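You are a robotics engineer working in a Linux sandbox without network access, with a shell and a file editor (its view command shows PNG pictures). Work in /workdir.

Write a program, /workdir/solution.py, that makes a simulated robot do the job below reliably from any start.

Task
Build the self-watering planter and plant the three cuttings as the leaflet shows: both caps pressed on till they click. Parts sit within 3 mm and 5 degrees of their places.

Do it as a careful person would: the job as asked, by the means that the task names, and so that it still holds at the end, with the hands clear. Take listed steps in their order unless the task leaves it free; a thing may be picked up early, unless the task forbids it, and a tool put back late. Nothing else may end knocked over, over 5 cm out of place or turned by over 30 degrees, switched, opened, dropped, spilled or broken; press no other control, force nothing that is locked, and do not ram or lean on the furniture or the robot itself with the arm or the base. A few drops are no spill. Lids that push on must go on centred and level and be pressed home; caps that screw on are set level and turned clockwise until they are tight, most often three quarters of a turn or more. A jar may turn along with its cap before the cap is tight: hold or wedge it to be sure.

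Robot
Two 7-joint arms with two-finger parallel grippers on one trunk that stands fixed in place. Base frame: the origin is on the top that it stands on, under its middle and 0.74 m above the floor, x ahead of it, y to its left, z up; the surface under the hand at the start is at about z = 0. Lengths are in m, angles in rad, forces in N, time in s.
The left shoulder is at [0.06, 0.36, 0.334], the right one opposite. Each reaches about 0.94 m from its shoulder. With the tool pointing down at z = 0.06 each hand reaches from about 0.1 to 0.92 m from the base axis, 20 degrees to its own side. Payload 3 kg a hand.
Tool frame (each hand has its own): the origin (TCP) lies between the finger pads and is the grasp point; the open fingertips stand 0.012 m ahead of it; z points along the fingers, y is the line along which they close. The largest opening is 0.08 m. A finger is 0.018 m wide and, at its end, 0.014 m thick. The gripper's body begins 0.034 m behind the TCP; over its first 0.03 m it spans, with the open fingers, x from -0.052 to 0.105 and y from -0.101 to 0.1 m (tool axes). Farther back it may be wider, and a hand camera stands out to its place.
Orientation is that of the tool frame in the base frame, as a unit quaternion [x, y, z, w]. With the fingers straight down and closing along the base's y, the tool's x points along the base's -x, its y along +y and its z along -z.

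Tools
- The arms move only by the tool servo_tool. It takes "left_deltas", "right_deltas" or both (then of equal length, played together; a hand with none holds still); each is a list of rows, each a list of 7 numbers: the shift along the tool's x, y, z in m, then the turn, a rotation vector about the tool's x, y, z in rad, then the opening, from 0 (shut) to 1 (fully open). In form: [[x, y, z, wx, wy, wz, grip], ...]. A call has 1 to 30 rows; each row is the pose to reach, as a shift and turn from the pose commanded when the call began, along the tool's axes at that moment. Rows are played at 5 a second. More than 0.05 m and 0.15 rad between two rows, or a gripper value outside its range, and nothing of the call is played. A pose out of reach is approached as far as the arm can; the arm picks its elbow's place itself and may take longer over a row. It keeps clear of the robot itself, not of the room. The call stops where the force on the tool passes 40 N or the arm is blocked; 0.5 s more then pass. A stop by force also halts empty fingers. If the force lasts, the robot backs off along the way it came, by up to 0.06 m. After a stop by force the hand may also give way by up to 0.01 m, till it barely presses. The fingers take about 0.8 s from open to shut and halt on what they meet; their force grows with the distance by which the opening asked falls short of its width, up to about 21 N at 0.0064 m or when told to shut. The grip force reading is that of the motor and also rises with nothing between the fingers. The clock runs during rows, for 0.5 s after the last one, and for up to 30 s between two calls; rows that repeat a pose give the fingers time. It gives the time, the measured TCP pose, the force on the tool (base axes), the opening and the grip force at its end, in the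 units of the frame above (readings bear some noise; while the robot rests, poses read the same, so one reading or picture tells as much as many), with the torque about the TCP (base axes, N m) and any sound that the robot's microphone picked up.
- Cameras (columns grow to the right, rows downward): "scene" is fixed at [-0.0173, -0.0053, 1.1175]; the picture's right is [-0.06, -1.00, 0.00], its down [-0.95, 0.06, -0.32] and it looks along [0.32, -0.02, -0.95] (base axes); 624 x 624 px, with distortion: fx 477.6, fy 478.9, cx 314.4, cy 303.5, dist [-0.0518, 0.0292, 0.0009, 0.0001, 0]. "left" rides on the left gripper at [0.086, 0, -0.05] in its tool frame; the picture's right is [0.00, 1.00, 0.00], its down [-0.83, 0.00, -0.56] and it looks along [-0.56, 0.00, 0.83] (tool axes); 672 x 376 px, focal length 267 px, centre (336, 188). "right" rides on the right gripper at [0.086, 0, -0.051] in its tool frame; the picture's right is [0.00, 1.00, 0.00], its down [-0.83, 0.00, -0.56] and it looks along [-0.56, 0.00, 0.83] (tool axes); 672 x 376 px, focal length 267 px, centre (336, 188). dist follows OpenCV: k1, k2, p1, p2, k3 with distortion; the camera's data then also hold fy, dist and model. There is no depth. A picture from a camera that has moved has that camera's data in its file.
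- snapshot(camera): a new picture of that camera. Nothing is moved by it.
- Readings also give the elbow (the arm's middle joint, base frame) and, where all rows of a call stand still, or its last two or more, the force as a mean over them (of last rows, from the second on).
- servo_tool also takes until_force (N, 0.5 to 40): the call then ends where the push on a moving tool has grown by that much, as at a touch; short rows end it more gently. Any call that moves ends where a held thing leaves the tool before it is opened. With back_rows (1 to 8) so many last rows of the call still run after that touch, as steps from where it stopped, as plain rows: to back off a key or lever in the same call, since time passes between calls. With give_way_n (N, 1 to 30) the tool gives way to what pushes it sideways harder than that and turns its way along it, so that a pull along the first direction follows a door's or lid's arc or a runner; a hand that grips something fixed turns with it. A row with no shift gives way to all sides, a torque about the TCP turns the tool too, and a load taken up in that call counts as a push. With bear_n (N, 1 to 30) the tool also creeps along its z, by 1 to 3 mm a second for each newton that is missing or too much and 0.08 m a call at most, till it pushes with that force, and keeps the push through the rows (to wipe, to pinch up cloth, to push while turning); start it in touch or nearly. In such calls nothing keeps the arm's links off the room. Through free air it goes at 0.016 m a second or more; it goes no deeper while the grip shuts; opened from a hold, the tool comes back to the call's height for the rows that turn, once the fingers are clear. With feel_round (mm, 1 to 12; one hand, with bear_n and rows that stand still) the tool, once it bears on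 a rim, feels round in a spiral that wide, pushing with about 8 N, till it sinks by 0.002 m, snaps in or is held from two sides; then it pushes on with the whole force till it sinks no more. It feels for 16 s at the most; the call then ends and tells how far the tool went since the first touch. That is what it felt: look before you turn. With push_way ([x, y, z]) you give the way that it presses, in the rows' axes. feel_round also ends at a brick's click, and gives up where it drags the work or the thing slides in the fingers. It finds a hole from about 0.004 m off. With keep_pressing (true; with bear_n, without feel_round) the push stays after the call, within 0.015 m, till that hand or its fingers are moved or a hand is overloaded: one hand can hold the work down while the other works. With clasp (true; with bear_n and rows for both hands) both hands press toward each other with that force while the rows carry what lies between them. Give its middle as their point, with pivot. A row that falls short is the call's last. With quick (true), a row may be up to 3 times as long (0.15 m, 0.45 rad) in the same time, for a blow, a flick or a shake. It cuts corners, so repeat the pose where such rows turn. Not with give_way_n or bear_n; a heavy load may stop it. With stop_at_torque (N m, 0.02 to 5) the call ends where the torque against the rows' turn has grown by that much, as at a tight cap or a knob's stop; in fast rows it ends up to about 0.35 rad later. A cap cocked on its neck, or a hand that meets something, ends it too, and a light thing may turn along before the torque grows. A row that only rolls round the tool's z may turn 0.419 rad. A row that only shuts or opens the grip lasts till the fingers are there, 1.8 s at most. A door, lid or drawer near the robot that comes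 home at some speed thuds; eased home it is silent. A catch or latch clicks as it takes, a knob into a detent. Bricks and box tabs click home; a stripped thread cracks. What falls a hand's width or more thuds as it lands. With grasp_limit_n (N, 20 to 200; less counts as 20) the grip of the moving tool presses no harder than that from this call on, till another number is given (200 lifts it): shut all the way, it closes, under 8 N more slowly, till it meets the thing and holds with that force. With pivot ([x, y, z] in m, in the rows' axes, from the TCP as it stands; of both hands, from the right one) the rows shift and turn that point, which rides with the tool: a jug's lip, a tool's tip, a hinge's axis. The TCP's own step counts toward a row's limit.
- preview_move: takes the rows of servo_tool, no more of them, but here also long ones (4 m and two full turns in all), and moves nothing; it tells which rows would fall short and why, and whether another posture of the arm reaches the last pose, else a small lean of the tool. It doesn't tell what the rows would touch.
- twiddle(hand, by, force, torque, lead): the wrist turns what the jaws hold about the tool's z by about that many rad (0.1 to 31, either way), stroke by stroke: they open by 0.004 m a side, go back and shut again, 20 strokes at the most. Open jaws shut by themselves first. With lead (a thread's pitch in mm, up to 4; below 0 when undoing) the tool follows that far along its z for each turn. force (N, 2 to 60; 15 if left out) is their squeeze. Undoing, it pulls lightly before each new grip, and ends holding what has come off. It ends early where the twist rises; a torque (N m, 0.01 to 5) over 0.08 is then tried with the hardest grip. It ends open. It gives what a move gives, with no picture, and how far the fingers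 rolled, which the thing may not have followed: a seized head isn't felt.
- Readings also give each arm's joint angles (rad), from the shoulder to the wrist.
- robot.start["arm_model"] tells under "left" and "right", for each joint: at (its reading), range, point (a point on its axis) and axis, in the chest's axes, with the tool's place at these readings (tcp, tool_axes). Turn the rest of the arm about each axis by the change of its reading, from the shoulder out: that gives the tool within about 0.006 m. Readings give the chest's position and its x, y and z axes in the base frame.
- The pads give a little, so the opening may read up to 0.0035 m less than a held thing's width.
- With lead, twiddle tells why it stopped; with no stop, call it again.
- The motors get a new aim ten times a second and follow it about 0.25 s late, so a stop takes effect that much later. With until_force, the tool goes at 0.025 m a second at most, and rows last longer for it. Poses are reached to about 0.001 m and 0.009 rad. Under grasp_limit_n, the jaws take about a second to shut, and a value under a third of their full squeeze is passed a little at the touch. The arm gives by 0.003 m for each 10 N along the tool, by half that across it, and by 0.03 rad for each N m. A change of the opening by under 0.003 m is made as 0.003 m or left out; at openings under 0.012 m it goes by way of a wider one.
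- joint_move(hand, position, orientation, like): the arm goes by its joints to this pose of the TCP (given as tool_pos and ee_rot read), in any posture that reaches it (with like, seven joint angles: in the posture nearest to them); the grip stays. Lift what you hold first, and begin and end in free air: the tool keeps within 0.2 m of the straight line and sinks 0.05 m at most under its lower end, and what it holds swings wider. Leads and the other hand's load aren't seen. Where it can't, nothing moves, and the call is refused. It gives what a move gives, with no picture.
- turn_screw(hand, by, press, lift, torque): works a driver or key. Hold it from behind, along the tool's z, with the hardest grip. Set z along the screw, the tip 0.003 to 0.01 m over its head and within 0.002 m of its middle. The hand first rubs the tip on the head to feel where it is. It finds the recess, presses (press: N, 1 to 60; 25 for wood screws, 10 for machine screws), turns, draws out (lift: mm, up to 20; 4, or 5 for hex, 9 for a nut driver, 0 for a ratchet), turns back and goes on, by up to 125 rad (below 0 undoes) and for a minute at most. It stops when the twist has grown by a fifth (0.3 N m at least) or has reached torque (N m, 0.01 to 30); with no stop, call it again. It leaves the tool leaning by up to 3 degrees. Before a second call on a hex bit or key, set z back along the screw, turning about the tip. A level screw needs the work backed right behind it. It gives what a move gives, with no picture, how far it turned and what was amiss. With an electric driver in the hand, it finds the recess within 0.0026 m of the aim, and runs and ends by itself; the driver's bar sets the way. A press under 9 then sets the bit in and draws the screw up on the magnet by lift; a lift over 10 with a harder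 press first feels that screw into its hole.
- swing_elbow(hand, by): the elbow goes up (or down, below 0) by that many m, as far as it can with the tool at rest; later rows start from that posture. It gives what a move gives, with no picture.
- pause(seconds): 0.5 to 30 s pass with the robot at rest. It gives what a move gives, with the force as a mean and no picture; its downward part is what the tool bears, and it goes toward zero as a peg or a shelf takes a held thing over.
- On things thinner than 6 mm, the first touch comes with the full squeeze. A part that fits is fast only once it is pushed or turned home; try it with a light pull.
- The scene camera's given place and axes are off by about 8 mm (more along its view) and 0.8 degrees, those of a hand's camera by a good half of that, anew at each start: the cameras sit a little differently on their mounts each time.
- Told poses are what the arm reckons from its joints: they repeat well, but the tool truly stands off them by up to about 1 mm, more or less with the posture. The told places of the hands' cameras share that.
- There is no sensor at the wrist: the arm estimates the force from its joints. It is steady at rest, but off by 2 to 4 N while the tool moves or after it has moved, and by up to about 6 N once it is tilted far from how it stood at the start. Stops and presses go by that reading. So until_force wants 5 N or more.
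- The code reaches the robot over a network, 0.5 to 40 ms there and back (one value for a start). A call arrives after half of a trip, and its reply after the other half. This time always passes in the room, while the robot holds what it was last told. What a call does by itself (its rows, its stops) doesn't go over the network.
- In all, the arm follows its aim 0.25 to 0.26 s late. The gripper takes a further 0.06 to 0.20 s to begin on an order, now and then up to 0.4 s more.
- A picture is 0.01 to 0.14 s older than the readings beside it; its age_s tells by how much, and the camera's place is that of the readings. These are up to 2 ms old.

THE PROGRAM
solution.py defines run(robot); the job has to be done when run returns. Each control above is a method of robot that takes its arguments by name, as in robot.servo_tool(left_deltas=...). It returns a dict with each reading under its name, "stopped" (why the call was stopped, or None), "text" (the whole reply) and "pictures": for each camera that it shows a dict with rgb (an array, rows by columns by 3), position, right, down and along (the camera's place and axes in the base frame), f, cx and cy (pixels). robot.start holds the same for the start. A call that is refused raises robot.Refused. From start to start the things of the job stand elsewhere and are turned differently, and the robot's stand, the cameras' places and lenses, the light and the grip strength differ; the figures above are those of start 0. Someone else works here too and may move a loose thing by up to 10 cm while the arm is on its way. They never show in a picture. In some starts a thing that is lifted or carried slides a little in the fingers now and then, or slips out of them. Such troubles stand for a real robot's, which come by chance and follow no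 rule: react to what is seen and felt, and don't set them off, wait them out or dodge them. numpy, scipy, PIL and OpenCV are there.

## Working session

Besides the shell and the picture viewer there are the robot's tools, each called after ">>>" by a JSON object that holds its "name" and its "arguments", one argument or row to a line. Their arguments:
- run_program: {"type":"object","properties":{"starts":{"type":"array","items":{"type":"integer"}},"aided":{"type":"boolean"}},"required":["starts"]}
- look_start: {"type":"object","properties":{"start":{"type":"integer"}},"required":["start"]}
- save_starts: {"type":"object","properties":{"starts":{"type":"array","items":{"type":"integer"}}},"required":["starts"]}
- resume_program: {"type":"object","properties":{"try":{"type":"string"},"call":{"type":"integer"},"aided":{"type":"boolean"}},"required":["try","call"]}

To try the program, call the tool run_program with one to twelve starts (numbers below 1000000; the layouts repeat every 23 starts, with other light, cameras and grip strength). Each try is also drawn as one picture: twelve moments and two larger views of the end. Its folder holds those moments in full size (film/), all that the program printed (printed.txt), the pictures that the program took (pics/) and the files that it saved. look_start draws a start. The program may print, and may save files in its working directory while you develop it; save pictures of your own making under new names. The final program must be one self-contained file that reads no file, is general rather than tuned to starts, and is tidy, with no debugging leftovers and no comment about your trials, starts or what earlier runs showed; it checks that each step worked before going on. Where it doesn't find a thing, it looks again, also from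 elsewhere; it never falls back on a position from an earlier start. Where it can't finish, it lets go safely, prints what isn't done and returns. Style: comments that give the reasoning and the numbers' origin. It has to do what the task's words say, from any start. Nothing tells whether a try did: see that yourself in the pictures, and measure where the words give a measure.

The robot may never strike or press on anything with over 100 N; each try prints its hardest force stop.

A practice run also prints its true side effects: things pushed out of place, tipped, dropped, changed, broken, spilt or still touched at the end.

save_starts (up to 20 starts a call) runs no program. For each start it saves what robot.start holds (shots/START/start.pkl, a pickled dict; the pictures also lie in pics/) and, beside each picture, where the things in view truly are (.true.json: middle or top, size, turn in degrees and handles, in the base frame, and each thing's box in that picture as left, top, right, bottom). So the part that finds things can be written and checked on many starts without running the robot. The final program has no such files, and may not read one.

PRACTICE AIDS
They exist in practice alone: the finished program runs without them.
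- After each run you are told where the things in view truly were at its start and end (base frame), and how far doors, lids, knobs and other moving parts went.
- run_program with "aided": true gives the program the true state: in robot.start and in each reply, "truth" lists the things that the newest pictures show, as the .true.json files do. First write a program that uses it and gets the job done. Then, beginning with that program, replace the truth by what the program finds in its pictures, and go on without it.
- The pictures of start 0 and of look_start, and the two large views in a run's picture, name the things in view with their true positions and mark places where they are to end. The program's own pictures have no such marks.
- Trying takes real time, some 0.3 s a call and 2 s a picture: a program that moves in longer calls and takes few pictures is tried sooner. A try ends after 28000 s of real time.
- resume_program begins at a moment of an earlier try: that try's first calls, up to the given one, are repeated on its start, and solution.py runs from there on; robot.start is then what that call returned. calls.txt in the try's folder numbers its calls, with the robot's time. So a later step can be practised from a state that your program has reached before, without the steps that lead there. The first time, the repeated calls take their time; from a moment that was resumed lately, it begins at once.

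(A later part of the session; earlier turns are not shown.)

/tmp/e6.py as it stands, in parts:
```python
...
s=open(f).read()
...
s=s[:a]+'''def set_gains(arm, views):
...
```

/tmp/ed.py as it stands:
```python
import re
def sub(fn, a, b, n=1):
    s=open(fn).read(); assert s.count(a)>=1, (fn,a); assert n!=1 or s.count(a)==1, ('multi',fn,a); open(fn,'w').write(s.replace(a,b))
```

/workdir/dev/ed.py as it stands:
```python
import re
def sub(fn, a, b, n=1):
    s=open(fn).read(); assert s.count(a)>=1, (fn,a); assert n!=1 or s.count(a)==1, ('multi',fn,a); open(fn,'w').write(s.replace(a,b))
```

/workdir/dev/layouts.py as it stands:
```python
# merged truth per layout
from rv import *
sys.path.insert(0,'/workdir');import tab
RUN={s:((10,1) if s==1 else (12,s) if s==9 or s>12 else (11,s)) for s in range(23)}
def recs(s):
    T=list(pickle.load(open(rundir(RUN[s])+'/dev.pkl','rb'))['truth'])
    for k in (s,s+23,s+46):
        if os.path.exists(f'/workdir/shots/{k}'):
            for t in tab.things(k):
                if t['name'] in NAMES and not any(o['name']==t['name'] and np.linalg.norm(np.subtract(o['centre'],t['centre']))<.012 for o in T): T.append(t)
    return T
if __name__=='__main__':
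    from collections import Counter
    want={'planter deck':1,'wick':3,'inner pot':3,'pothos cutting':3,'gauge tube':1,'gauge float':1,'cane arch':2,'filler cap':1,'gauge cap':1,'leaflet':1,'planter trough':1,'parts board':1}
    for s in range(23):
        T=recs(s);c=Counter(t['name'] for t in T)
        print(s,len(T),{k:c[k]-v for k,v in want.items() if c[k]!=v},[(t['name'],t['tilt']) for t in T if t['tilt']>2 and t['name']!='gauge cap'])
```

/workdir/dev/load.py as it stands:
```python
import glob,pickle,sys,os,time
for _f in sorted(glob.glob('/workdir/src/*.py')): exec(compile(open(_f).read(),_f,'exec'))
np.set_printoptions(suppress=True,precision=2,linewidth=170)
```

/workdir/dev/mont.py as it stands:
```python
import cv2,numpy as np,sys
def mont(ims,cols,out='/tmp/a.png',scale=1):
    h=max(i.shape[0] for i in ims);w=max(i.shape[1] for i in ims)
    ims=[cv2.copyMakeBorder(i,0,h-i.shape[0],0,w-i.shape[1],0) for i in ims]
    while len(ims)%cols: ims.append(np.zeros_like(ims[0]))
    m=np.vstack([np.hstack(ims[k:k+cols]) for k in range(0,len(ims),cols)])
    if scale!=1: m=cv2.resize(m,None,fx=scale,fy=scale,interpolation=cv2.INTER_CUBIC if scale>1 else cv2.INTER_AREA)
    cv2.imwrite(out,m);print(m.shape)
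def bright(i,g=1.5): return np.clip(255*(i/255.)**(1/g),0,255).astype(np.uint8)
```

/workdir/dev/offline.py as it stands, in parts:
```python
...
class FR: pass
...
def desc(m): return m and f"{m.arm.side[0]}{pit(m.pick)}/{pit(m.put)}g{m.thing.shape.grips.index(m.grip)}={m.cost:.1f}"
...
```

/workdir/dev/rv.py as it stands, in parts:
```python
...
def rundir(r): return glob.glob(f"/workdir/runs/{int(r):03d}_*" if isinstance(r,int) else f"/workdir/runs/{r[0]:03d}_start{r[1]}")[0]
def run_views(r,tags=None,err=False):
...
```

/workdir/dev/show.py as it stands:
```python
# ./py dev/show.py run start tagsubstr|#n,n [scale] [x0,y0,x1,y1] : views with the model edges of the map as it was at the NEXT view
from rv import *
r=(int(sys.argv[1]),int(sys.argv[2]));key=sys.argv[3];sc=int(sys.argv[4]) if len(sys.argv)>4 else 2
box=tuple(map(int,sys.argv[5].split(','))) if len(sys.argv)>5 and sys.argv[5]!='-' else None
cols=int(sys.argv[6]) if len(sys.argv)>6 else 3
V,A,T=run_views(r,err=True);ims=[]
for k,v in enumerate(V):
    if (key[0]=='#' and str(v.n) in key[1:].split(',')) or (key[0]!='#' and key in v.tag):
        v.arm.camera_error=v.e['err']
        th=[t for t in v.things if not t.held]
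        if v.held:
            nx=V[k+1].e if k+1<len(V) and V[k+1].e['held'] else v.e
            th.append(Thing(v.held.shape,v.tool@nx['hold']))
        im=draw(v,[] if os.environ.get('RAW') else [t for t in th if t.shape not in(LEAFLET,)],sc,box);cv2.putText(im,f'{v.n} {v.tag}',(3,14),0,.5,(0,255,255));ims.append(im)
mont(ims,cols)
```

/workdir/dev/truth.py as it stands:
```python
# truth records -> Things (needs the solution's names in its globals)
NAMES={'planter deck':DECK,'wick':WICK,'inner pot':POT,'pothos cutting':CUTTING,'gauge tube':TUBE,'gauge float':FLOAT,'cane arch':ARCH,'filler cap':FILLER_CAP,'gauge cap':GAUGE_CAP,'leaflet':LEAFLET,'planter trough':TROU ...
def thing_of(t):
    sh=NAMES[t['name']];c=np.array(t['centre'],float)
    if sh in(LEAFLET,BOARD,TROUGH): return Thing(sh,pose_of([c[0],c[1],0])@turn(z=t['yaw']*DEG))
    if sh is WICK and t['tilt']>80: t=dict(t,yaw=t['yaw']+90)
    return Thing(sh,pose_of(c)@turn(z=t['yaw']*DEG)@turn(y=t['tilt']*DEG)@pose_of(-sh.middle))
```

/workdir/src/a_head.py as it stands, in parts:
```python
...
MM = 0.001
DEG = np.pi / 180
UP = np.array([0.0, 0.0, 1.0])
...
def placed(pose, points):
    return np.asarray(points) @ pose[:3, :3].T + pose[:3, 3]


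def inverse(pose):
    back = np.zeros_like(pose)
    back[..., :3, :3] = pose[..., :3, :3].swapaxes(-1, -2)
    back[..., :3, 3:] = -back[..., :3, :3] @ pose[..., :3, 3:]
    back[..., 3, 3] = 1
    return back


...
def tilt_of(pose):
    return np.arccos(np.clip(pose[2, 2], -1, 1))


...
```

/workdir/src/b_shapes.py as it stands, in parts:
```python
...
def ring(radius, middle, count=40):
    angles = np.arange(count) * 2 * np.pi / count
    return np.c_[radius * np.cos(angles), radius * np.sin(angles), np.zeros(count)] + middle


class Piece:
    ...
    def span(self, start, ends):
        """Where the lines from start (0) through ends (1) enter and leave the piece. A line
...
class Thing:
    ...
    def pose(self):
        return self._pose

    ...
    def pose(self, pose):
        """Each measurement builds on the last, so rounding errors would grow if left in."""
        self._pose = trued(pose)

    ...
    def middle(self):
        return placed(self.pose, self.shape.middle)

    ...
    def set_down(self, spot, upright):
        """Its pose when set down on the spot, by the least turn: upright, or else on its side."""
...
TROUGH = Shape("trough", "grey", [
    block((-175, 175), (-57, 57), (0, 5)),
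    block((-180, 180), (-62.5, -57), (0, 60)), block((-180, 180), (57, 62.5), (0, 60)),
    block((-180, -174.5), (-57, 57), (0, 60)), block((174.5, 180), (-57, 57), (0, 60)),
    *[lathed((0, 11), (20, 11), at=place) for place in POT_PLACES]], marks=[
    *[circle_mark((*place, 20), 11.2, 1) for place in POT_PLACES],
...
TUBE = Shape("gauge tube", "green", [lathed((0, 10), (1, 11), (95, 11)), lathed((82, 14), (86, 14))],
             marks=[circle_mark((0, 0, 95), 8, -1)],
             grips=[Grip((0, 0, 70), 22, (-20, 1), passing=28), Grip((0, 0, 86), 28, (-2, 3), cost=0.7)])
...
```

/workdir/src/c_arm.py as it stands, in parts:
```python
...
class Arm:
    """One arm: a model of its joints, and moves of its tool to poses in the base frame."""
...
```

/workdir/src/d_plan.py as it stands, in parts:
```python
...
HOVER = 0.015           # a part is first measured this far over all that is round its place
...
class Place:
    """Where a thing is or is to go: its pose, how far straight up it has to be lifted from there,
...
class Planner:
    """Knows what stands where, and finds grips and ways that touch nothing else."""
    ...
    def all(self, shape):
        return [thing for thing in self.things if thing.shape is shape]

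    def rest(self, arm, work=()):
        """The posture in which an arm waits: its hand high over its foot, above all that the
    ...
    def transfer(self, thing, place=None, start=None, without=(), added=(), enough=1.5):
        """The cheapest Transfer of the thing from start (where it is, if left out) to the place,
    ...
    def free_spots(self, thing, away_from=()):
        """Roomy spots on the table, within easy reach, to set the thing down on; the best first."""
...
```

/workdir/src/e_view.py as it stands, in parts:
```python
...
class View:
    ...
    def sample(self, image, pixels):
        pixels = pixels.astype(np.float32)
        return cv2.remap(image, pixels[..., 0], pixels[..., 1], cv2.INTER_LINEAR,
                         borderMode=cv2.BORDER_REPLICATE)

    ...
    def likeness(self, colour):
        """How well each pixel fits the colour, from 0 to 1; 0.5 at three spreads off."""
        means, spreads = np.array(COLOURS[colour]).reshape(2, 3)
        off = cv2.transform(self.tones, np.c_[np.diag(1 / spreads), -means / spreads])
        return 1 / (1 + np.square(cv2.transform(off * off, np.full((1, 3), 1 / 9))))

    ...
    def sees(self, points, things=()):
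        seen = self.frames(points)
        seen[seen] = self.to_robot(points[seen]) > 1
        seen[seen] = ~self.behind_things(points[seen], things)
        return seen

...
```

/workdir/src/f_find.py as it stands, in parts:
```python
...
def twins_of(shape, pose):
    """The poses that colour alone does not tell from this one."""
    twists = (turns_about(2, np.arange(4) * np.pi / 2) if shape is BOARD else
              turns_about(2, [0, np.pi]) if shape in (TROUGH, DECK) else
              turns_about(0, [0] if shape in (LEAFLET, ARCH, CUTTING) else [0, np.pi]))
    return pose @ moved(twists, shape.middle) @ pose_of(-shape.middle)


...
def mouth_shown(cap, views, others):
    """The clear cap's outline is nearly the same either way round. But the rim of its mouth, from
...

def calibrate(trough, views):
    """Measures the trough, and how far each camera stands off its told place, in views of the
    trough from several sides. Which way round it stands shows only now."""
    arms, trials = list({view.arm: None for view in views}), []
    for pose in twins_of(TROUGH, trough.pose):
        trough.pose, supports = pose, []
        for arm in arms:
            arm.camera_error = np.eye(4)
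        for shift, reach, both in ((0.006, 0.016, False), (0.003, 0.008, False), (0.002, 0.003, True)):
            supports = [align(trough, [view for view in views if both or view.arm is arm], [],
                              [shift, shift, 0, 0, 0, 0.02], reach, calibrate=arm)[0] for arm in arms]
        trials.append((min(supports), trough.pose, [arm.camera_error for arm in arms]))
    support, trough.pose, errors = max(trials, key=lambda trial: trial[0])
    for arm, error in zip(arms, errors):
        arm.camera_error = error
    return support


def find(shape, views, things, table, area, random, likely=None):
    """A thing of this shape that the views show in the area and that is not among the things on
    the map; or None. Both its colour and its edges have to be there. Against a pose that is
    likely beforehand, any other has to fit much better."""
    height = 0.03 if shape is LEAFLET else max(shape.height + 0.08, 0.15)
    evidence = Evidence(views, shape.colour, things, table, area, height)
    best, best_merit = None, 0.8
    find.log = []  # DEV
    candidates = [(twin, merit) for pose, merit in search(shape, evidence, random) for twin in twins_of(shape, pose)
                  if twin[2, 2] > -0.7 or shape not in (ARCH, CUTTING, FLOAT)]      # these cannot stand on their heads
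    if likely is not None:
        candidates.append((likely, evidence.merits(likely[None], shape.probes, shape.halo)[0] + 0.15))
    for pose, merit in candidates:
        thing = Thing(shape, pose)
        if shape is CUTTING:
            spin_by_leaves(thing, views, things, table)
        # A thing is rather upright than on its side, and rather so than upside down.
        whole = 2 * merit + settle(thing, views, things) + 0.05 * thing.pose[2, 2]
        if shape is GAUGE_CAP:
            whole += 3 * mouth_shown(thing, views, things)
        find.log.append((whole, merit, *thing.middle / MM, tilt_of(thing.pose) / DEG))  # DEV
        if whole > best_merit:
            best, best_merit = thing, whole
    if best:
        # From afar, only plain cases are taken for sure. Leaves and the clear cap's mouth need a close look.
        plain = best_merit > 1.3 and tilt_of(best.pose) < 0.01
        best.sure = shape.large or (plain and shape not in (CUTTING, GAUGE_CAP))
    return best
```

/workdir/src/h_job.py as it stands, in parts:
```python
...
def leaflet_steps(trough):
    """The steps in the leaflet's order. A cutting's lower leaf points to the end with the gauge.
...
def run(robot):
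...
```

View /tmp/a.png

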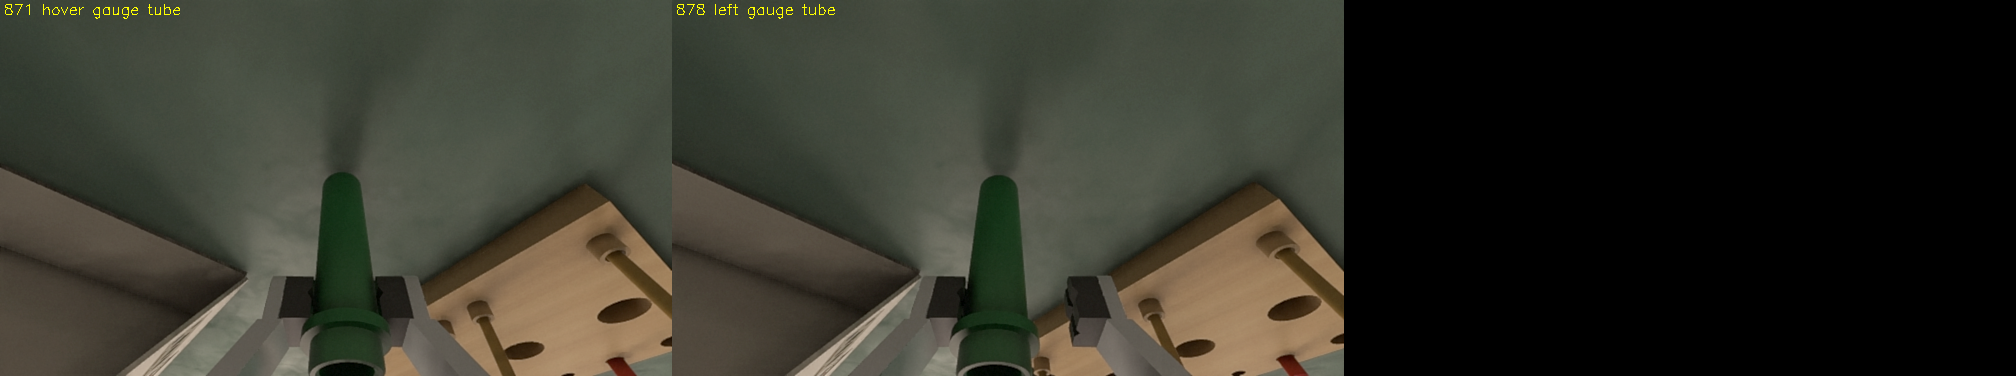

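```bash
cd /workdir && cat src/e_view.py
```

```text
# ----------------------------------------------------------------------------- pictures

# A colour's tones are the logarithms of its brightness, of red over green and of blue over green.
# Light and shade change only the first. DARK is added to each level to calm the grain in shadows.
TONES, DARK = np.array([[1 / 3, 1, 0], [1 / 3, -1, -1], [1 / 3, 0, 1]], np.float32), 12
TABLE_RGB = np.array([62, 78, 73])      # each camera's gains are set so that the table reads this
# The things' tones as measured in such pictures, and then how far each of the three spreads.
COLOURS = {
    "table": (4.4, -0.2, -0.06, 0.35, 0.03, 0.025), "room": (4.8, -0.03, 0.02, 0.6, 0.04, 0.06),
    "grey": (4.3, -0.03, -0.01, 0.3, 0.025, 0.025), "white": (5.35, -0.02, -0.01, 0.15, 0.025, 0.025),
    "print": (5.0, -0.01, -0.03, 0.4, 0.035, 0.035), "wood": (4.7, 0.15, -0.29, 0.3, 0.025, 0.035),
    "cane": (4.4, 0.18, -0.48, 0.25, 0.04, 0.055), "cream": (4.65, 0.035, -0.155, 0.35, 0.035, 0.025),
    "clear": (4.9, -0.1, -0.01, 0.18, 0.025, 0.02), "blue": (4.3, -0.41, 0.39, 0.55, 0.13, 0.09),
    "clay": (3.9, 0.59, -0.23, 0.5, 0.12, 0.07), "red": (4.1, 0.95, -0.2, 0.35, 0.13, 0.1),
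    "green": (3.8, -0.66, -0.43, 0.35, 0.1, 0.08), "leaf": (3.9, -0.35, -0.48, 0.3, 0.09, 0.12),
    "brown": (3.7, 0.09, -0.12, 0.25, 0.06, 0.06)}


def edge_strength(slopes, brighter):
    """How clear edges are, from rows of the colours' slopes across them (see circle_mark)."""
    return np.where(brighter[:, None] == 0, np.linalg.norm(slopes, axis=2),
                    (-brighter[:, None] * slopes.sum(2) / np.sqrt(3)).clip(0))


class View:
    """A picture of a hand's camera, with where it was taken and what of the robot is in it."""

    def __init__(self, arm, picture, balls, held=None):
        self.arm, self.balls = arm, balls
        self.rgb = picture["rgb"]
        self.told = camera_pose(picture)
        self.focal = picture["f"]
        self.centre = np.array([picture["cx"], picture["cy"]]) - 0.5    # pixels count from 0
        self.tool = self.told @ inverse(arm.mount)      # has one more digit than the tool's reading
        self.width = arm.width
        self.held = held and Thing(held.shape, self.tool @ arm.hold)

    @property
    def pose(self):
        return self.told @ self.arm.camera_error

    def local(self, points):
        pose = self.pose
        return (points - pose[:3, 3]) @ pose[:3, :3]

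    def pixels(self, points):
        local = self.local(points)
        return self.focal * local[..., :2] / np.maximum(local[..., 2:], 0.001) + self.centre

    def points(self, pixels, depths):
        """The points that lie behind these pixels, this far along the camera's axis."""
        flat = np.c_[(pixels - self.centre) / self.focal, np.ones(len(pixels))]
        return placed(self.pose, flat * np.reshape(depths, (-1, 1)))

    def sample(self, image, pixels):
        pixels = pixels.astype(np.float32)
        return cv2.remap(image, pixels[..., 0], pixels[..., 1], cv2.INTER_LINEAR,
                         borderMode=cv2.BORDER_REPLICATE)

    def to_robot(self, points):
        """At which share of the way to each point the line of sight meets the fingers or links."""
        eye = self.pose[:3, 3]
        lows, highs = (corners[:4, None] for corners in hand_boxes(self.width))
        start = placed(inverse(self.tool), eye)
        rays = placed(inverse(self.tool), points) - start + 1e-9
        meets = np.stack([(lows - 0.001 - start) / rays, (highs + 0.001 - start) / rays])
        enter, leave = meets.min(0).max(2), meets.max(0).min(2)
        shares = np.where(enter < leave, enter / 1.1, np.inf).min(0)        # with their shadows
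        middles = self.balls[:, :3] - eye
        nearest = unit(points - eye) @ middles.T
        inside = nearest ** 2 - (np.sum(middles * middles, 1) - self.balls[:, 3] ** 2)
        k, ball = np.nonzero((inside > 0) & (nearest > 0))
        reach = nearest[k, ball] - np.sqrt(inside[k, ball])
        np.minimum.at(shares, k, reach / np.linalg.norm(points[k] - eye, axis=1))
        return shares

    def to_things(self, points, things):
        """At which share of the way to each point the line of sight first meets one of the things,
        and that thing's colour there."""
        shares, colours = np.full(len(points), np.inf), np.full(len(points), None)
        eye = self.pose[:3, 3]
        ways = unit(points - eye)
        for thing in things:
            back = inverse(thing.pose)
            for piece in thing.shape.pieces:
                toward = placed(thing.pose, piece.middle) - eye
                near = np.flatnonzero(toward @ toward - (ways @ toward) ** 2 < piece.extent ** 2)
                if len(near):
                    enter, leave = piece.span(placed(back, eye), placed(back, points[near]))
                    met = (enter < leave) & (enter < shares[near]) & (leave > 0)
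                    shares[near[met]] = enter[met]
                    colours[near[met]] = piece.colour or thing.shape.colour
        return shares, colours

    def behind_things(self, points, things, reach=0.995):
        return self.to_things(points, things)[0] < reach

    @cached_property
    def tones(self):
        return np.log(cv2.GaussianBlur(self.rgb * self.arm.gains, (0, 0), 0.7) + DARK) @ TONES

    def likeness(self, colour):
        """How well each pixel fits the colour, from 0 to 1; 0.5 at three spreads off."""
        means, spreads = np.array(COLOURS[colour]).reshape(2, 3)
        off = cv2.transform(self.tones, np.c_[np.diag(1 / spreads), -means / spreads])
        return 1 / (1 + np.square(cv2.transform(off * off, np.full((1, 3), 1 / 9))))

    def backdrop(self, things, table):
        """What the picture would show if there were only these things on the table: the depth at
        each pixel, how well the pixel fits a colour that would be there or just beside it, and
        whether two colours meet there."""
        height, width = self.rgb.shape[:2]
        rows, columns = np.mgrid[1.5:height:4, 1.5:width:4]
        eye = self.pose[:3, 3]
        ends = self.points(np.c_[columns.ravel(), rows.ravel()], 1.0)
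        floor = eye[2] / np.maximum(eye[2] - ends[:, 2], 0.01)
        spots = (eye + floor[:, None] * (ends - eye))[:, :2]
        depths, colours = self.to_things(ends, things + [self.held] * bool(self.held))
        colours[depths == np.inf] = "room"
        colours[(depths == np.inf) & ((spots > table[0]) & (spots < table[1])).all(1)] = "table"
        robot = self.to_robot(ends)
        colours[robot < np.minimum(depths, floor)] = "room"

        def enlarged(values, widen=1):
            image = cv2.dilate(values.reshape(rows.shape).astype(np.float32), np.ones((widen, widen)))
            return cv2.resize(image, (width, height), interpolation=cv2.INTER_NEAREST)

        areas = {colour: enlarged(colours == colour, 3) for colour in set(colours)}
        fits = np.max([self.likeness(colour) * area for colour, area in areas.items()], 0)
        return enlarged(np.minimum.reduce([depths, floor, robot])), fits, sum(areas.values()) > 1

    @cached_property
    def bare(self):
        """1 where the picture shows nothing but the table for 2 px around."""
        return cv2.erode((self.likeness("table") > 0.5).astype(np.uint8), np.ones((5, 5)))

    def misses(self, thing):
        """Whether the picture shows the bare table where much of the thing should be."""
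        probes = placed(thing.pose, thing.shape.probes)
        pixels = self.pixels(probes[self.frames(probes)])
        return len(pixels) > len(probes) / 2 and self.sample(self.bare, pixels[None]).mean() > 0.4

    def frames(self, points):
        pixels = self.pixels(points)
        return ((self.local(points)[:, 2] > 0.03) & (pixels > 3).all(1)
                & (pixels < np.array(self.rgb.shape[1::-1]) - 4).all(1))

    def sees(self, points, things=()):
        seen = self.frames(points)
        seen[seen] = self.to_robot(points[seen]) > 1
        seen[seen] = ~self.behind_things(points[seen], things)
        return seen

    def edges_of(self, thing, others):
        """Where the picture should show edges of the thing: points on it, the edges' outward
        directions in the picture, and which side is the brighter (see circle_mark)."""
        shape, found = thing.shape, []
        if self.local(thing.middle)[2] < 0.03:
            return np.zeros((0, 3)), np.zeros((0, 2)), np.zeros(0)
        for piece in shape.outlined:
            corners = placed(thing.pose, piece.corners)
            pixels = self.pixels(corners)
            loop = cv2.convexHull(pixels.astype(np.float32), returnPoints=False)[:, 0]
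            loop = np.r_[loop, loop[0]]
            sides = np.diff(pixels[loop], axis=0)
            marks = np.r_[0, np.cumsum(np.linalg.norm(sides, axis=1))]
            places = np.interp(np.arange(0.5, marks[-1], max(2.0, marks[-1] / 160)),
                               marks, np.arange(len(loop)))
            k, share = places.astype(int), (places % 1)[:, None]
            points = corners[loop[k]] * (1 - share) + corners[loop[k + 1]] * share
            normals = unit(sides[k, ::-1] * [1, -1])
            # An outline that lies over another piece of the same thing shows no sure edge.
            beside = self.points(self.pixels(points) + 1.5 * normals, self.local(points)[:, 2])
            free = ~self.behind_things(beside, [thing], reach=np.inf)
            found.append((points[free], normals[free], np.zeros(free.sum())))
        if shape.marks:
            points = placed(thing.pose, shape.marks[0])
            outward = shape.marks[1] @ thing.pose[:3, :3].T
            along = self.pixels(points + 1e-4 * np.cross(thing.pose[:3, 2], outward)) - self.pixels(points)
            # Seen at under 12 degrees, the edges on a face run into each other.
            free = ((unit(self.pose[:3, 3] - points) @ thing.pose[:3, 2] > 0.2)
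                    & ~self.behind_things(points + 0.001 * thing.pose[:3, 2], [thing]))
            found.append((points[free], unit(along[free, ::-1] * [-1, 1]), shape.marks[2][free]))
        if not found:
            return np.zeros((0, 3)), np.zeros((0, 2)), np.zeros(0)
        points, normals, brighter = (np.concatenate(column) for column in zip(*found))
        seen = self.sees(points, others)
        return points[seen], normals[seen], brighter[seen]

    def finger_edges(self):
        """The same for two edges on each finger, where its dark pad meets the metal."""
        points, normals = [], []
        for side in (-1, 1):
            for ends in (((9, 9.5, -4), (9, 9.36, 8)), ((6, 6.94, -7), (-6, 6.94, -7))):
                line = placed(self.tool, (np.linspace(*ends, 12) * MM + [0, self.width / 2, 0]) * [1, side, 1])
                across = unit(np.diff(self.pixels(line), axis=0).mean(0))[::-1] * [1, -1]
                points += list(line)
                normals += [side * np.sign(across[0]) * across] * len(line)
        return np.array(points), np.array(normals), np.full(len(points), -1)

    @cached_property
    def smooth(self):
        return cv2.GaussianBlur(self.rgb, (0, 0), 0.9)

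    def best_shift(self, pixels, normals, brighter, reach):
        """The shift within reach (px) that lays most of these edges on edges of the picture."""
        shifts = np.mgrid[-reach:reach + 1, -reach:reach + 1].reshape(2, -1).T
        some = slice(None, None, len(pixels) // 150 + 1)
        slopes = sum(0.5 * side * self.sample(self.smooth, (pixels + side * normals)[some, None] + shifts)
                     for side in (-1, 1))
        shown = np.tanh(edge_strength(slopes, brighter[some]) / 12).mean(0)
        return shifts[np.argmax(shown * (1 - 0.15 * np.sum(shifts ** 2, 1) / reach ** 2))]

    def nearest_edges(self, pixels, normals, brighter, reach):
        """How far out along the normals the clearest edge within reach (px) lies, and whether
        there is one."""
        steps = np.arange(-reach - 2, reach + 2.01, 0.5)
        line = pixels[:, None] + steps[:, None] * normals[:, None]
        aside = (normals[:, ::-1] * [1, -1])[:, None]
        image = self.rgb.astype(np.float32)
        colours = np.mean([self.sample(image, line + k * aside) for k in (-0.7, 0, 0.7)], 0)
        slopes = 2 * gaussian_filter1d(colours, 1.4, axis=1, order=1)       # per pixel
        strength = edge_strength(slopes, brighter)
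        peaks = ((strength >= np.roll(strength, 1, 1)) & (strength >= np.roll(strength, -1, 1))
                 & (np.abs(steps) <= reach))
        best = np.argmax(strength * peaks * np.exp(-0.5 * (steps / reach) ** 2), 1)
        best, row = best.clip(1, len(steps) - 2), np.arange(len(pixels))
        before, top, after = (strength[row, best + k] for k in (-1, 0, 1))
        offsets = steps[best] + 0.25 * (before - after) / np.minimum(before - 2 * top + after, -1e-6)
        return offsets, peaks[row, best] & (top > 3)        # grain stays under 3 levels a pixel


def colour_shown(thing, views, others):
    """How well the views show the thing's colour where they see it, from 0 to 1; 1 if they do not."""
    probes, fits = placed(thing.pose, thing.shape.probes), []
    for view in views:
        pixels = view.pixels(probes[view.sees(probes, others + [view.held] * bool(view.held))])
        fits += list(view.sample(view.likeness(thing.shape.colour), pixels[None])[0]) if len(pixels) else []
    return np.mean(fits) if len(fits) > 10 else 1.0


def align(thing, views, others, spread, reach=0.006, frame=None, calibrate=None):
    """Moves the thing till its edges lie on those in the views. Returns the share of them that
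    is found there and their number.

    spread says how far it may have shifted along, and turned about, the axes of frame (the
    base's, at the thing's middle, if left out); 0 holds it. reach is how far off it may be at
    first. With calibrate, an arm, that arm's camera error is solved for as well; once that is
    small, the edges of its fingers tie the camera to the TCP.
    """
    frame = pose_of(thing.middle) if frame is None else frame
    # The unknowns: the thing's shift and turn, the camera's, and how far blur widens outlines.
    spread = np.r_[spread, np.repeat([0.006, 0.01], 3) * (calibrate is not None), 0.3]
    total, support = np.zeros(13), np.zeros(0, bool)
    for first, share in zip([True] + [False] * 5, (1, 0.7, 0.5, 0.3, 0, 0)):
        sights = [(view, True, *view.edges_of(thing, others + [view.held] * bool(view.held and not thing.held)))
                  for view in views]
        sights += [(view, False, *view.finger_edges()) for view in views if view.arm is calibrate and reach < 0.01]
        slopes, errors, scales, found, owns = [], [], [], [], []
        for view, own, points, normals, brighter in sights:
            if not len(points):
                continue
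            local = view.local(points)
            pixel_reach = round(np.clip(share * reach * view.focal / np.median(local[:, 2]), 2, 14))
            pixels, shift = view.pixels(points), np.zeros(2)
            if first:
                shift = view.best_shift(pixels, normals, brighter, pixel_reach)
                pixel_reach = max(pixel_reach // 2, 2)
            offsets, good = view.nearest_edges(pixels + shift, normals, brighter, pixel_reach)
            # How a point's picture moves along its normal as the point moves.
            pull = view.focal / local[:, 2:] * np.c_[
                normals, -np.sum(normals * local[:, :2], 1) / local[:, 2]]
            framed = own * pull @ view.pose[:3, :3].T @ frame[:3, :3]
            slopes.append(np.c_[
                framed, np.cross(placed(inverse(frame), points), framed),
                -np.c_[pull, np.cross(local, pull)] * (view.arm is calibrate), brighter == 0])
            errors.append(offsets + normals @ shift - total[12] * (brighter == 0))
            scales.append(np.full(len(points), pixel_reach / 5 + np.linalg.norm(shift) / 3))
            found.append(good)
            owns.append(np.full(len(points), own))
        if not any(map(any, owns)):
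            return 0.0, 0
        slopes, errors, scales, found, owns = map(np.concatenate, (slopes, errors, scales, found, owns))
        slopes, step = slopes * spread, np.zeros(13)
        for _ in range(6):
            # Cauchy weights. Neighbouring points err alike, so each counts as if 1.5 px off.
            weights = found / (1 + ((errors - slopes @ step) / scales) ** 2) / 1.5 ** 2
            step = np.linalg.solve(slopes.T * weights @ slopes + np.eye(13),
                                   slopes.T * weights @ errors - total / np.maximum(spread, 1e-9))
        support = (found & (np.abs(errors - slopes @ step) < 1))[owns]
        step *= spread
        total += step
        thing.pose = frame @ moved(turn(*step[3:6]), step[:3]) @ inverse(frame) @ thing.pose
        if calibrate is not None:
            calibrate.camera_error = calibrate.camera_error @ moved(turn(*step[9:12]), step[6:9])
    return support.mean(), len(support)
```

```bash
cd /workdir && cat dev/rv.py; ./py - <<'E'
import pickle
d=pickle.load(open('runs/031_start139/dev.pkl','rb'))
print([(v['n'],v['tag']) for v in d['views'] if 'inspect gauge tube' in v['tag']])
E
```

```text
# load the views of a run
from load import *
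from mont import *
from oldviews import draw,ortho
exec(open('/workdir/dev/truth.py').read())
SH={s.name:s for s in NAMES.values()}
class FA:
    def __init__(s,side): s.side=side;s.gains=np.ones(3,np.float32);s.camera_error=np.eye(4);s.width=.08;s.pose=np.eye(4);s.hold=np.eye(4);s.mount=pose_of([.0863,.0003,-.0506],np.array([[0,1,0],[-.8261,0,-.5635],[-.5635,0,.8261]]).T)
def rundir(r): return glob.glob(f"/workdir/runs/{int(r):03d}_*" if isinstance(r,int) else f"/workdir/runs/{r[0]:03d}_start{r[1]}")[0]
def run_views(r,tags=None,err=False):
    D=rundir(r);d=pickle.load(open(D+'/dev.pkl','rb'));A={s:FA(s) for s in('left','right')};V=[]
    F=sorted((f for f in glob.glob(D+'/pics/*.png') if not os.path.basename(f).startswith('000') and 'scene' not in f),key=lambda f:int(os.path.basename(f).split('_')[0]))[-len(d['views']):]
    for e,f in zip(d['views'],F):
        if tags and not any(t in e['tag'] for t in tags): continue
        a=A[e['side']];a.width=e['width'];a.hold=e['hold'];a.mount=e.get('mount',a.mount)
        if err: a.camera_error=e['err']
        if 'gains' in e: a.gains=e['gains']
        pic=dict(e['pic'],rgb=cv2.imread(f)[...,::-1].copy())
        v=View(a,pic,e['balls'],e['held'] and Thing(SH[e['held']],np.eye(4)));v.e=e;v.tag=e['tag'];v.n=e['n'];V.append(v)
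        v.things=[]
        for n,p,f,h in e['things']: t=Thing(SH[n],p);t.fitted=f;t.held=h;v.things.append(t)
    return V,A,[thing_of(t) for t in d['truth']]
[(566, 'inspect gauge tube'), (570, 'inspect gauge tube'), (574, 'inspect gauge tube'), (578, 'inspect gauge tube'), (586, 'inspect gauge tube'), (884, 'inspect gauge tube'), (887, 'inspect gauge tube'), (891, 'inspect gauge tube'), (894, 'inspect gauge tube'), (902, 'inspect gauge tube'), (982, 'inspect gauge tube'), (986, 'inspect gauge tube'), (991, 'inspect gauge tube'), (995, 'inspect gauge tube'), (1003, 'inspect gauge tube'), (1055, 'inspect gauge tube'), (1061, 'inspect gauge tube'), (1064, 'inspect gauge tube'), (1071, 'inspect gauge tube'), (1074, 'inspect gauge tube'), (1112, 'inspect gauge tube'), (1117, 'inspect gauge tube'), (1121, 'inspect gauge tube'), (1125, 'inspect gauge tube'), (1131, 'inspect gauge tube'), (1139, 'inspect gauge tube'), (1143, 'inspect gauge tube'), (1149, 'inspect gauge tube'), (1152, 'inspect gauge tube'), (1160, 'inspect gauge tube'), (1168, 'inspect gauge tube'), (1175, 'inspect gauge tube'), (1182, 'inspect gauge tube'), (1185, 'inspect gauge tube'), (1192, 'inspect gauge tube'), (1195, 'inspect gauge tube'), (1202, 'inspect gauge tube'), (1210, 'inspect gauge tube'), (1213, 'inspect gauge tube'), (1217, 'inspect gauge tube'), (1223, 'inspect gauge tube'), (1227, 'inspect gauge tube'), (1231, 'inspect gauge tube'), (1236, 'inspect gauge tube'), (1241, 'inspect gauge tube'), (1244, 'inspect gauge tube'), (1252, 'inspect gauge tube'), (1256, 'inspect gauge tube'), (1261, 'inspect gauge tube'), (1267, 'inspect gauge tube'), (1273, 'inspect gauge tube'), (1280, 'inspect gauge tube'), (1283, 'inspect gauge tube'), (1292, 'inspect gauge tube'), (1297, 'inspect gauge tube'), (1318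, 'inspect gauge tube'), (1321, 'inspect gauge tube'), (1330, 'inspect gauge tube'), (1334, 'inspect gauge tube'), (1340, 'inspect gauge tube'), (1344, 'inspect gauge tube'), (1348, 'inspect gauge tube'), (1352, 'inspect gauge tube'), (1359, 'inspect gauge tube'), (1362, 'inspect gauge tube'), (1366, 'inspect gauge tube'), (1369, 'inspect gauge tube'), (1377, 'inspect gauge tube'), (1380, 'inspect gauge tube'), (1384, 'inspect gauge tube'), (1391, 'inspect gauge tube'), (1399, 'inspect gauge tube'), (1407, 'inspect gauge tube'), (1414, 'inspect gauge tube'), (1419, 'inspect gauge tube')]
```

```bash
cd /workdir && RAW=1 ./py dev/show.py 31 139 '#982,986,991,995,1003,1273,1280,1283,1292' 1
```

```text
(1128, 2016, 3)
```

View /tmp/a.png

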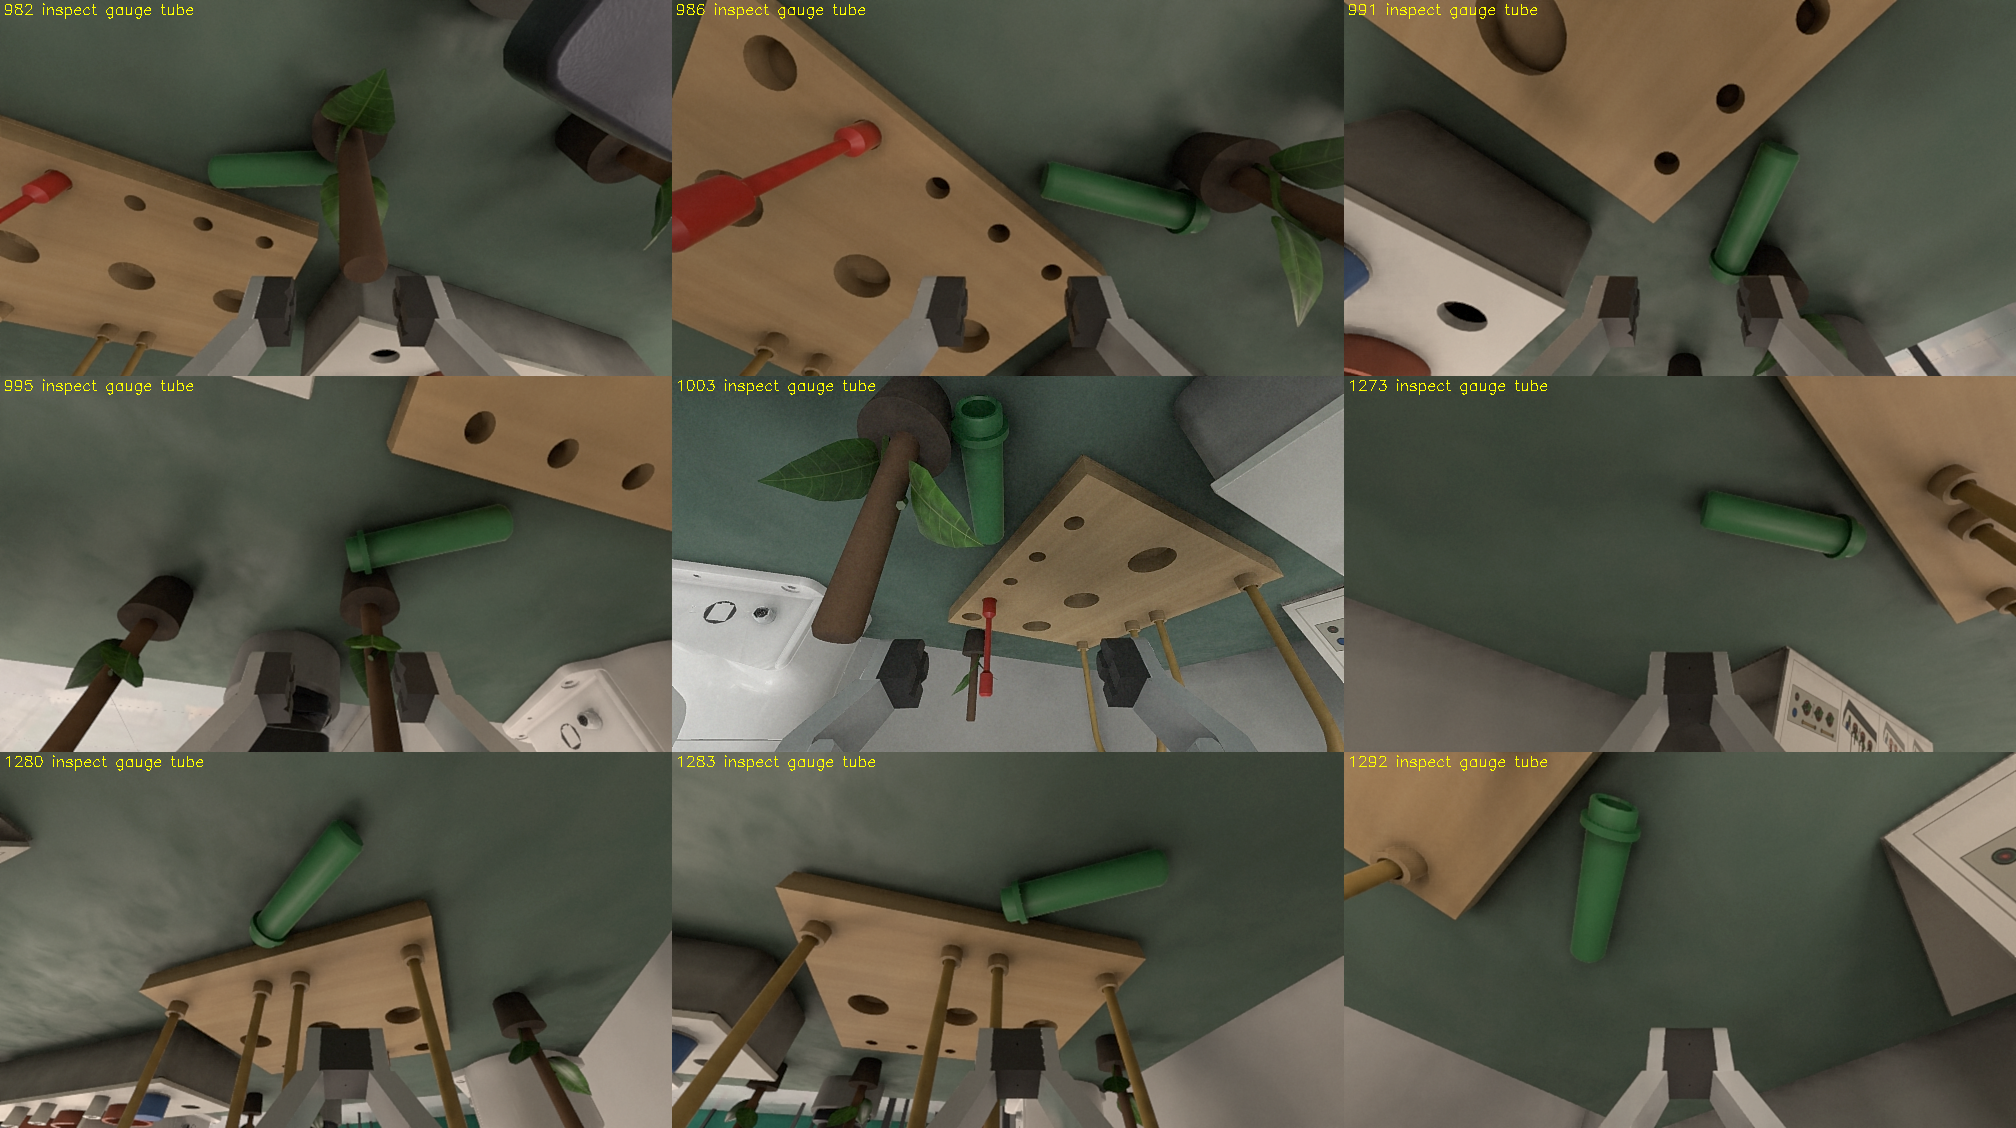

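```bash
cd /workdir && cat dev/load.py; cat > /tmp/e1.py <<'E'
from ed import sub
sub('/workdir/src/f_find.py','''def calibrate(trough, views):''','''def collar_shown(tube, views, others):
    """The tube's ends differ by little more than its collar. How well the views show the tube's
    colour where this pose has the collar stand out from its outline; from -0.5 to 0.5."""
    brim, fits = ring(12.6 * MM, 84 * MM * UP, 120), [0.5] * 5
    for view in views:
        enter, leave = TUBE.pieces[0].span(placed(inverse(tube.pose), view.pose[:3, 3]), brim)
        points = placed(tube.pose, brim[leave < enter])
        pixels = view.pixels(points[view.sees(points, others)])
        fits += list(view.sample(view.likeness(TUBE.colour), pixels[None])[0]) if len(pixels) else []
    return np.mean(fits) - 0.5


def calibrate(trough, views):''')
sub('/workdir/src/f_find.py','''            whole += 3 * mouth_shown(thing, views, things)
''','''            whole += 3 * mouth_shown(thing, views, things)
        if shape is TUBE:
            whole += 0.6 * collar_shown(thing, views, things)
''')
E
./py /tmp/e1.py; cat > /tmp/t1.py <<'E'
from rv import *
V,A,T=run_views((31,139),['inspect gauge tube'],err=True)
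table=np.array([[-0.03,-0.45],[0.777,0.86]])
rnd=np.random.default_rng(0)
for k in range(0,len(V),5):
    vs=V[k:k+5]; 
    th=[t for t in vs[-1].things if t.shape is TUBE][0]; oth=[t for t in vs[-1].things if t is not th and not t.held]
    area=th.middle[:2]+np.array([[-1],[1]])*(TUBE.extent+.03)
    f=find(TUBE,vs,oth,table,area,rnd)
    tw=[Thing(TUBE,p) for p in twins_of(TUBE,f.pose)] if f else []
    print(vs[0].n,' '.join('%.2f/%.2f@%d,%d,%d/%d' % l for l in sorted(find.log, reverse=True)[:3]),[round(collar_shown(t,vs,oth),2) for t in tw])
E
export OMP_NUM_THREADS=1; ./py /tmp/t1.py
```

```text
import glob,pickle,sys,os,time
for _f in sorted(glob.glob('/workdir/src/*.py')): exec(compile(open(_f).read(),_f,'exec'))
np.set_printoptions(suppress=True,precision=2,linewidth=170)
566 2.15/0.63@563,-181,47/0 1.92/0.51@563,-181,47/0 1.92/0.51@563,-181,47/0 [np.float64(0.16), np.float64(-0.41)]
884  []
982 1.49/0.44@169,-60,12/87 1.24/0.44@170,-59,15/91 [np.float64(0.12), np.float64(-0.4)]
1055 1.72/0.50@560,-179,12/87 1.37/0.50@560,-180,15/92 [np.float64(0.16), np.float64(-0.38)]
1112 1.76/0.50@486,-196,12/87 1.27/0.50@486,-196,15/92 [np.float64(0.12), np.float64(-0.38)]
1139 1.57/0.46@486,-196,12/87 1.28/0.46@486,-196,15/92 [np.float64(0.07), np.float64(-0.37)]
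1168 1.67/0.49@486,-196,12/87 1.20/0.49@486,-196,15/92 [np.float64(0.08), np.float64(-0.38)]
1195 1.88/0.51@486,-196,12/87 1.40/0.51@486,-196,15/91 [np.float64(0.16), np.float64(-0.37)]
1223 1.72/0.52@486,-196,12/87 1.25/0.52@486,-196,15/92 [np.float64(0.09), np.float64(-0.38)]
1244 1.69/0.51@486,-196,13/87 1.29/0.51@486,-196,15/92 [np.float64(0.1), np.float64(-0.38)]
1273 1.59/0.49@486,-196,12/87 1.40/0.49@486,-196,15/91 [np.float64(0.08), np.float64(-0.37)]
1318 1.60/0.48@486,-196,12/87 1.26/0.48@485,-196,15/92 [np.float64(0.11), np.float64(-0.38)]
1344 1.66/0.48@486,-196,12/87 1.24/0.48@486,-196,15/92 [np.float64(0.1), np.float64(-0.37)]
1366 1.68/0.50@485,-196,13/88 1.40/0.50@485,-196,14/91 [np.float64(0.08), np.float64(-0.39)]
1391 1.65/0.49@485,-196,12/87 1.18/0.49@485,-196,16/93 [np.float64(0.07), np.float64(-0.37)]
```

```bash
cd /workdir && cat dev/offline.py dev/why2.py; ls dev
```

```text
from layouts import *
class FR: pass
def world(s):
    T=[thing_of(t) for t in recs(s)]
    has=lambda sh:[t for t in T if t.shape is sh]
    A=has(ARCH)
    if not has(BOARD):
        p=A[0].pose.copy();p[:3,3]=(A[0].pose[:3,3]+A[1].pose[:3,3])/2*[1,1,0];T.append(Thing(BOARD,p@pose_of([0,-.085,0])))
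    yt=round((has(BOARD)[0].pose[1,3]+.345)/.1)*.1
    if not has(TROUGH): T.append(Thing(TROUGH,pose_of([.245 if s==9 else .295,yt,0])@turn(z=-90*DEG)))
    if not has(LEAFLET): T.append(Thing(LEAFLET,pose_of([.665,yt-.03,0])@turn(z=-90*DEG)))
    r=FR();r.start=pickle.load(open(f'/workdir/shots/{s}/start.pkl','rb'))
    arms=[Arm(r,'left'),Arm(r,'right')];P=Planner(arms);P.things=T
    P.table=np.array([[-.1,yt-.645],[.727 if s==9 else .777,yt+.665]]);P.fence=P.table+[[-.35,-.15],[.025,.15]]
    for a in arms:a.joints=P.rest(a)
    return P
def pit(w): return round(np.degrees(np.arccos(-w.goal[2,2]))*np.sign(w.goal[2,0]+1e-9))
def desc(m): return m and f"{m.arm.side[0]}{pit(m.pick)}/{pit(m.put)}g{m.thing.shape.grips.index(m.grip)}={m.cost:.1f}"
if __name__=='__main__':
  for a in sys.argv[1:]:
    s,x,y=map(int,a.split(','));P=world(s);t=min(P.things,key=lambda t:np.linalg.norm(t.middle[:2]-np.array([x,y])*MM));out=[]
    for k in range(3): t0=time.time();m=P.transfer(t);out+=[desc(m),f'{time.time()-t0:.1f}s']
    print(a,t.shape.name,*out,flush=True)
from offline import *
NM='hand link fix mov j1 j2 j3 j4 j5 j6 j7'.split()
def explain(P,m):
    out=[]
    room=P.room([m.thing])
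    for way,op in zip((m.pick,m.put),m.grip.openings):
        q=way.gate_joints;sh=[]
        for pose in way.steps()[::-1]:
            q=m.arm.solve(pose,q)[0][0]
            sh.append(np.r_[P.spare(m.arm,q[None],op,room,m.aside)[0]/MM,(m.arm.slack(q)-LEAST_SLACK)*100])
        sh=np.array(sh);out.append(' '.join(f'{n}={sh[:,k].min():.0f}@{sh[:,k].argmin()}' for k,n in enumerate(NM) if sh[:,k].min()<20)+f' q={q.round(1)}')
    return ' | '.join(out)
if __name__=='__main__':
  for a in sys.argv[1:]:
    s,x,y=map(int,a.split(','));P=world(s);t=min(P.things,key=lambda t:np.linalg.norm(t.middle[:2]-np.array([x,y])*MM))
    for k in range(6):
        t0=time.time();m=P.transfer(t);print(a,t.shape.name,desc(m),m and (m.aside[0].round(2),explain(P,m).split('|')[0]),f'{time.time()-t0:.1f}s',flush=True)
base.py
cal8.pkl
cal8b.pkl
closeup.py
colstat.py
crops.py
e1.py
e2.py
e3.py
e4.py
e5.py
ed.py
fit_leaf.py
hooks.py
kin.py
layouts.py
leafvol.py
lg
load.py
m1.py
m2.py
m3.py
m4.py
m5.py
m6.py
mon.sh
mont.py
offjob.py
offline.py
old_g_crew.txt
old_h_job.txt
oldviews.py
r_fault.py
r_map.py
r_probe.py
r_probe2.py
r_rock.py
r_run.py
r_survey.py
resid.py
resid2.py
resid3.py
rv.py
shorts.py
show.py
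slides.py
study.py
t1.py
t2.py
t_cal.py
t_cal2.py
t_cal3.py
t_find.py
t_find0.py
t_fing.py
t_ghost.py
t_guide.py
t_mouth.py
t_mouth0.py
t_mouth2.py
trace.py
truth.py
vis0.py
why.py
why2.py
```

```bash
cd /workdir && cat > dev/fromrun.py <<'E'
# planner for the map as it was at a view of a run
from rv import *
from offline import FR,desc,pit
from why2 import explain
import offline
def planner_at(run,n):
    V,A,T=run_views(run);v=min(V,key=lambda v:abs(v.n-n))
    r=FR();r.start=pickle.load(open(f'/workdir/shots/{run[1]%23}/start.pkl','rb'))
    arms=[Arm(r,'left'),Arm(r,'right')];P=Planner(arms);P.things=v.things
    tb=[l for l in open(rundir(run)+'/log.txt') if '] table' in l][0]
    P.table=np.array(tb.split('table')[1].strip(' []\n').split(),float).reshape(2,2)*MM;P.fence=P.table+[[-.35,-.15],[.025,.15]]
    for a in arms:a.joints=P.rest(a)
    return P
E
cat > /tmp/t2.py <<'E'
from fromrun import *
P=planner_at((31,139),1160)
print(P.table)
for t in P.things: print(t.shape.name,(t.middle/MM).round(),round(tilt_of(t.pose)/DEG),t.fitted)
tube=P.all(TUBE)[0]; steps=leaflet_steps(P.all(TROUGH)[0]); st=[s for s in steps if s.shape is TUBE][0]
for k in range(2):
    t0=time.time(); print('alone',desc(P.transfer(tube)),'direct',desc(P.transfer(tube,st.place)),time.time()-t0)
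    print([ (s/MM).round() for s in P.free_spots(tube)])
    for spot in P.free_spots(tube):
        print(spot,'lying onward',desc(P.transfer(tube,st.place,Place(tube.set_down(spot,False),turns=0,spot=True))),'upright onward',desc(P.transfer(tube,st.place,Place(tube.set_down(spot,True),turns=0,spot=True))),
          'to upright',desc(P.transfer(tube,Place(tube.set_down(spot,True),HOVER,0,spot=True))), 'to lying',desc(P.transfer(tube,Place(tube.set_down(spot,False),HOVER,0,spot=True))),flush=True)
E
export OMP_NUM_THREADS=1; ./py /tmp/t2.py
```

```text
[[-0.08 -0.44]
 [ 0.78  0.85]]
trough [294. 199.  30.] 0 True
parts board [ 329. -145.   15.] 0 False
deck [294. 199.  71.] 0 True
leaflet [659. 148. 132.] 0 False
cane arch [414. -83.  92.] 0 False
cane arch [ 414. -208.   92.] 0 False
pot [286. 314.  60.] 0 True
pot [286. 224.  60.] 0 True
pot [285. 134.  60.] 0 True
gauge tube [ 487. -196.   13.] 88 False
gauge float [ 234. -190.   58.] 0 False
filler cap [321.  59.  77.] 0 True
cutting [124. -38.  60.] 0 False
cutting [ 73. 102.  60.] 0 False
cutting [ 279. -337.   60.] 0 False
wick [285. 134.  26.] 0 True
wick [286. 314.  26.] 0 True
wick [286. 224.  26.] 0 True
gauge cap [113. 641.  15.] 90 False
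alone None direct None 11.880216360092163
[array([ 564., -181.,    0.]), array([464.,  99.,   0.]), array([464., 219.,   0.]), array([ 564., -301.,    0.])]
[ 0.56 -0.18  0.  ] lying onward r47/-40g1=1.8 upright onward r0/0g0=0.3 to upright None to lying None
[0.46 0.1  0.  ] lying onward l-26/62g1=1.9 upright onward l1/1g0=0.2 to upright None to lying None
[0.46 0.22 0.  ] lying onward l-28/59g1=2.0 upright onward l0/0g0=0.2 to upright None to lying None
[ 0.56 -0.3   0.  ] lying onward r49/-39g1=1.9 upright onward r1/1g0=0.2 to upright None to lying None
alone None direct None 12.631662845611572
[array([ 564., -181.,    0.]), array([464.,  99.,   0.]), array([464., 219.,   0.]), array([ 564., -301.,    0.])]
[ 0.56 -0.18  0.  ] lying onward r48/-39g1=1.7 upright onward r1/1g0=0.2 to upright None to lying None
[0.46 0.1  0.  ] lying onward l-21/67g1=2.4 upright onward l0/0g0=0.3 to upright None to lying None
[0.46 0.22 0.  ] lying onward l-25/63g1=2.3 upright onward l-1/-1g0=0.3 to upright None to lying None
[ 0.56 -0.3   0.  ] lying onward r49/-39g1=1.8 upright onward r-1/-1g0=0.2 to upright None to lying None
```

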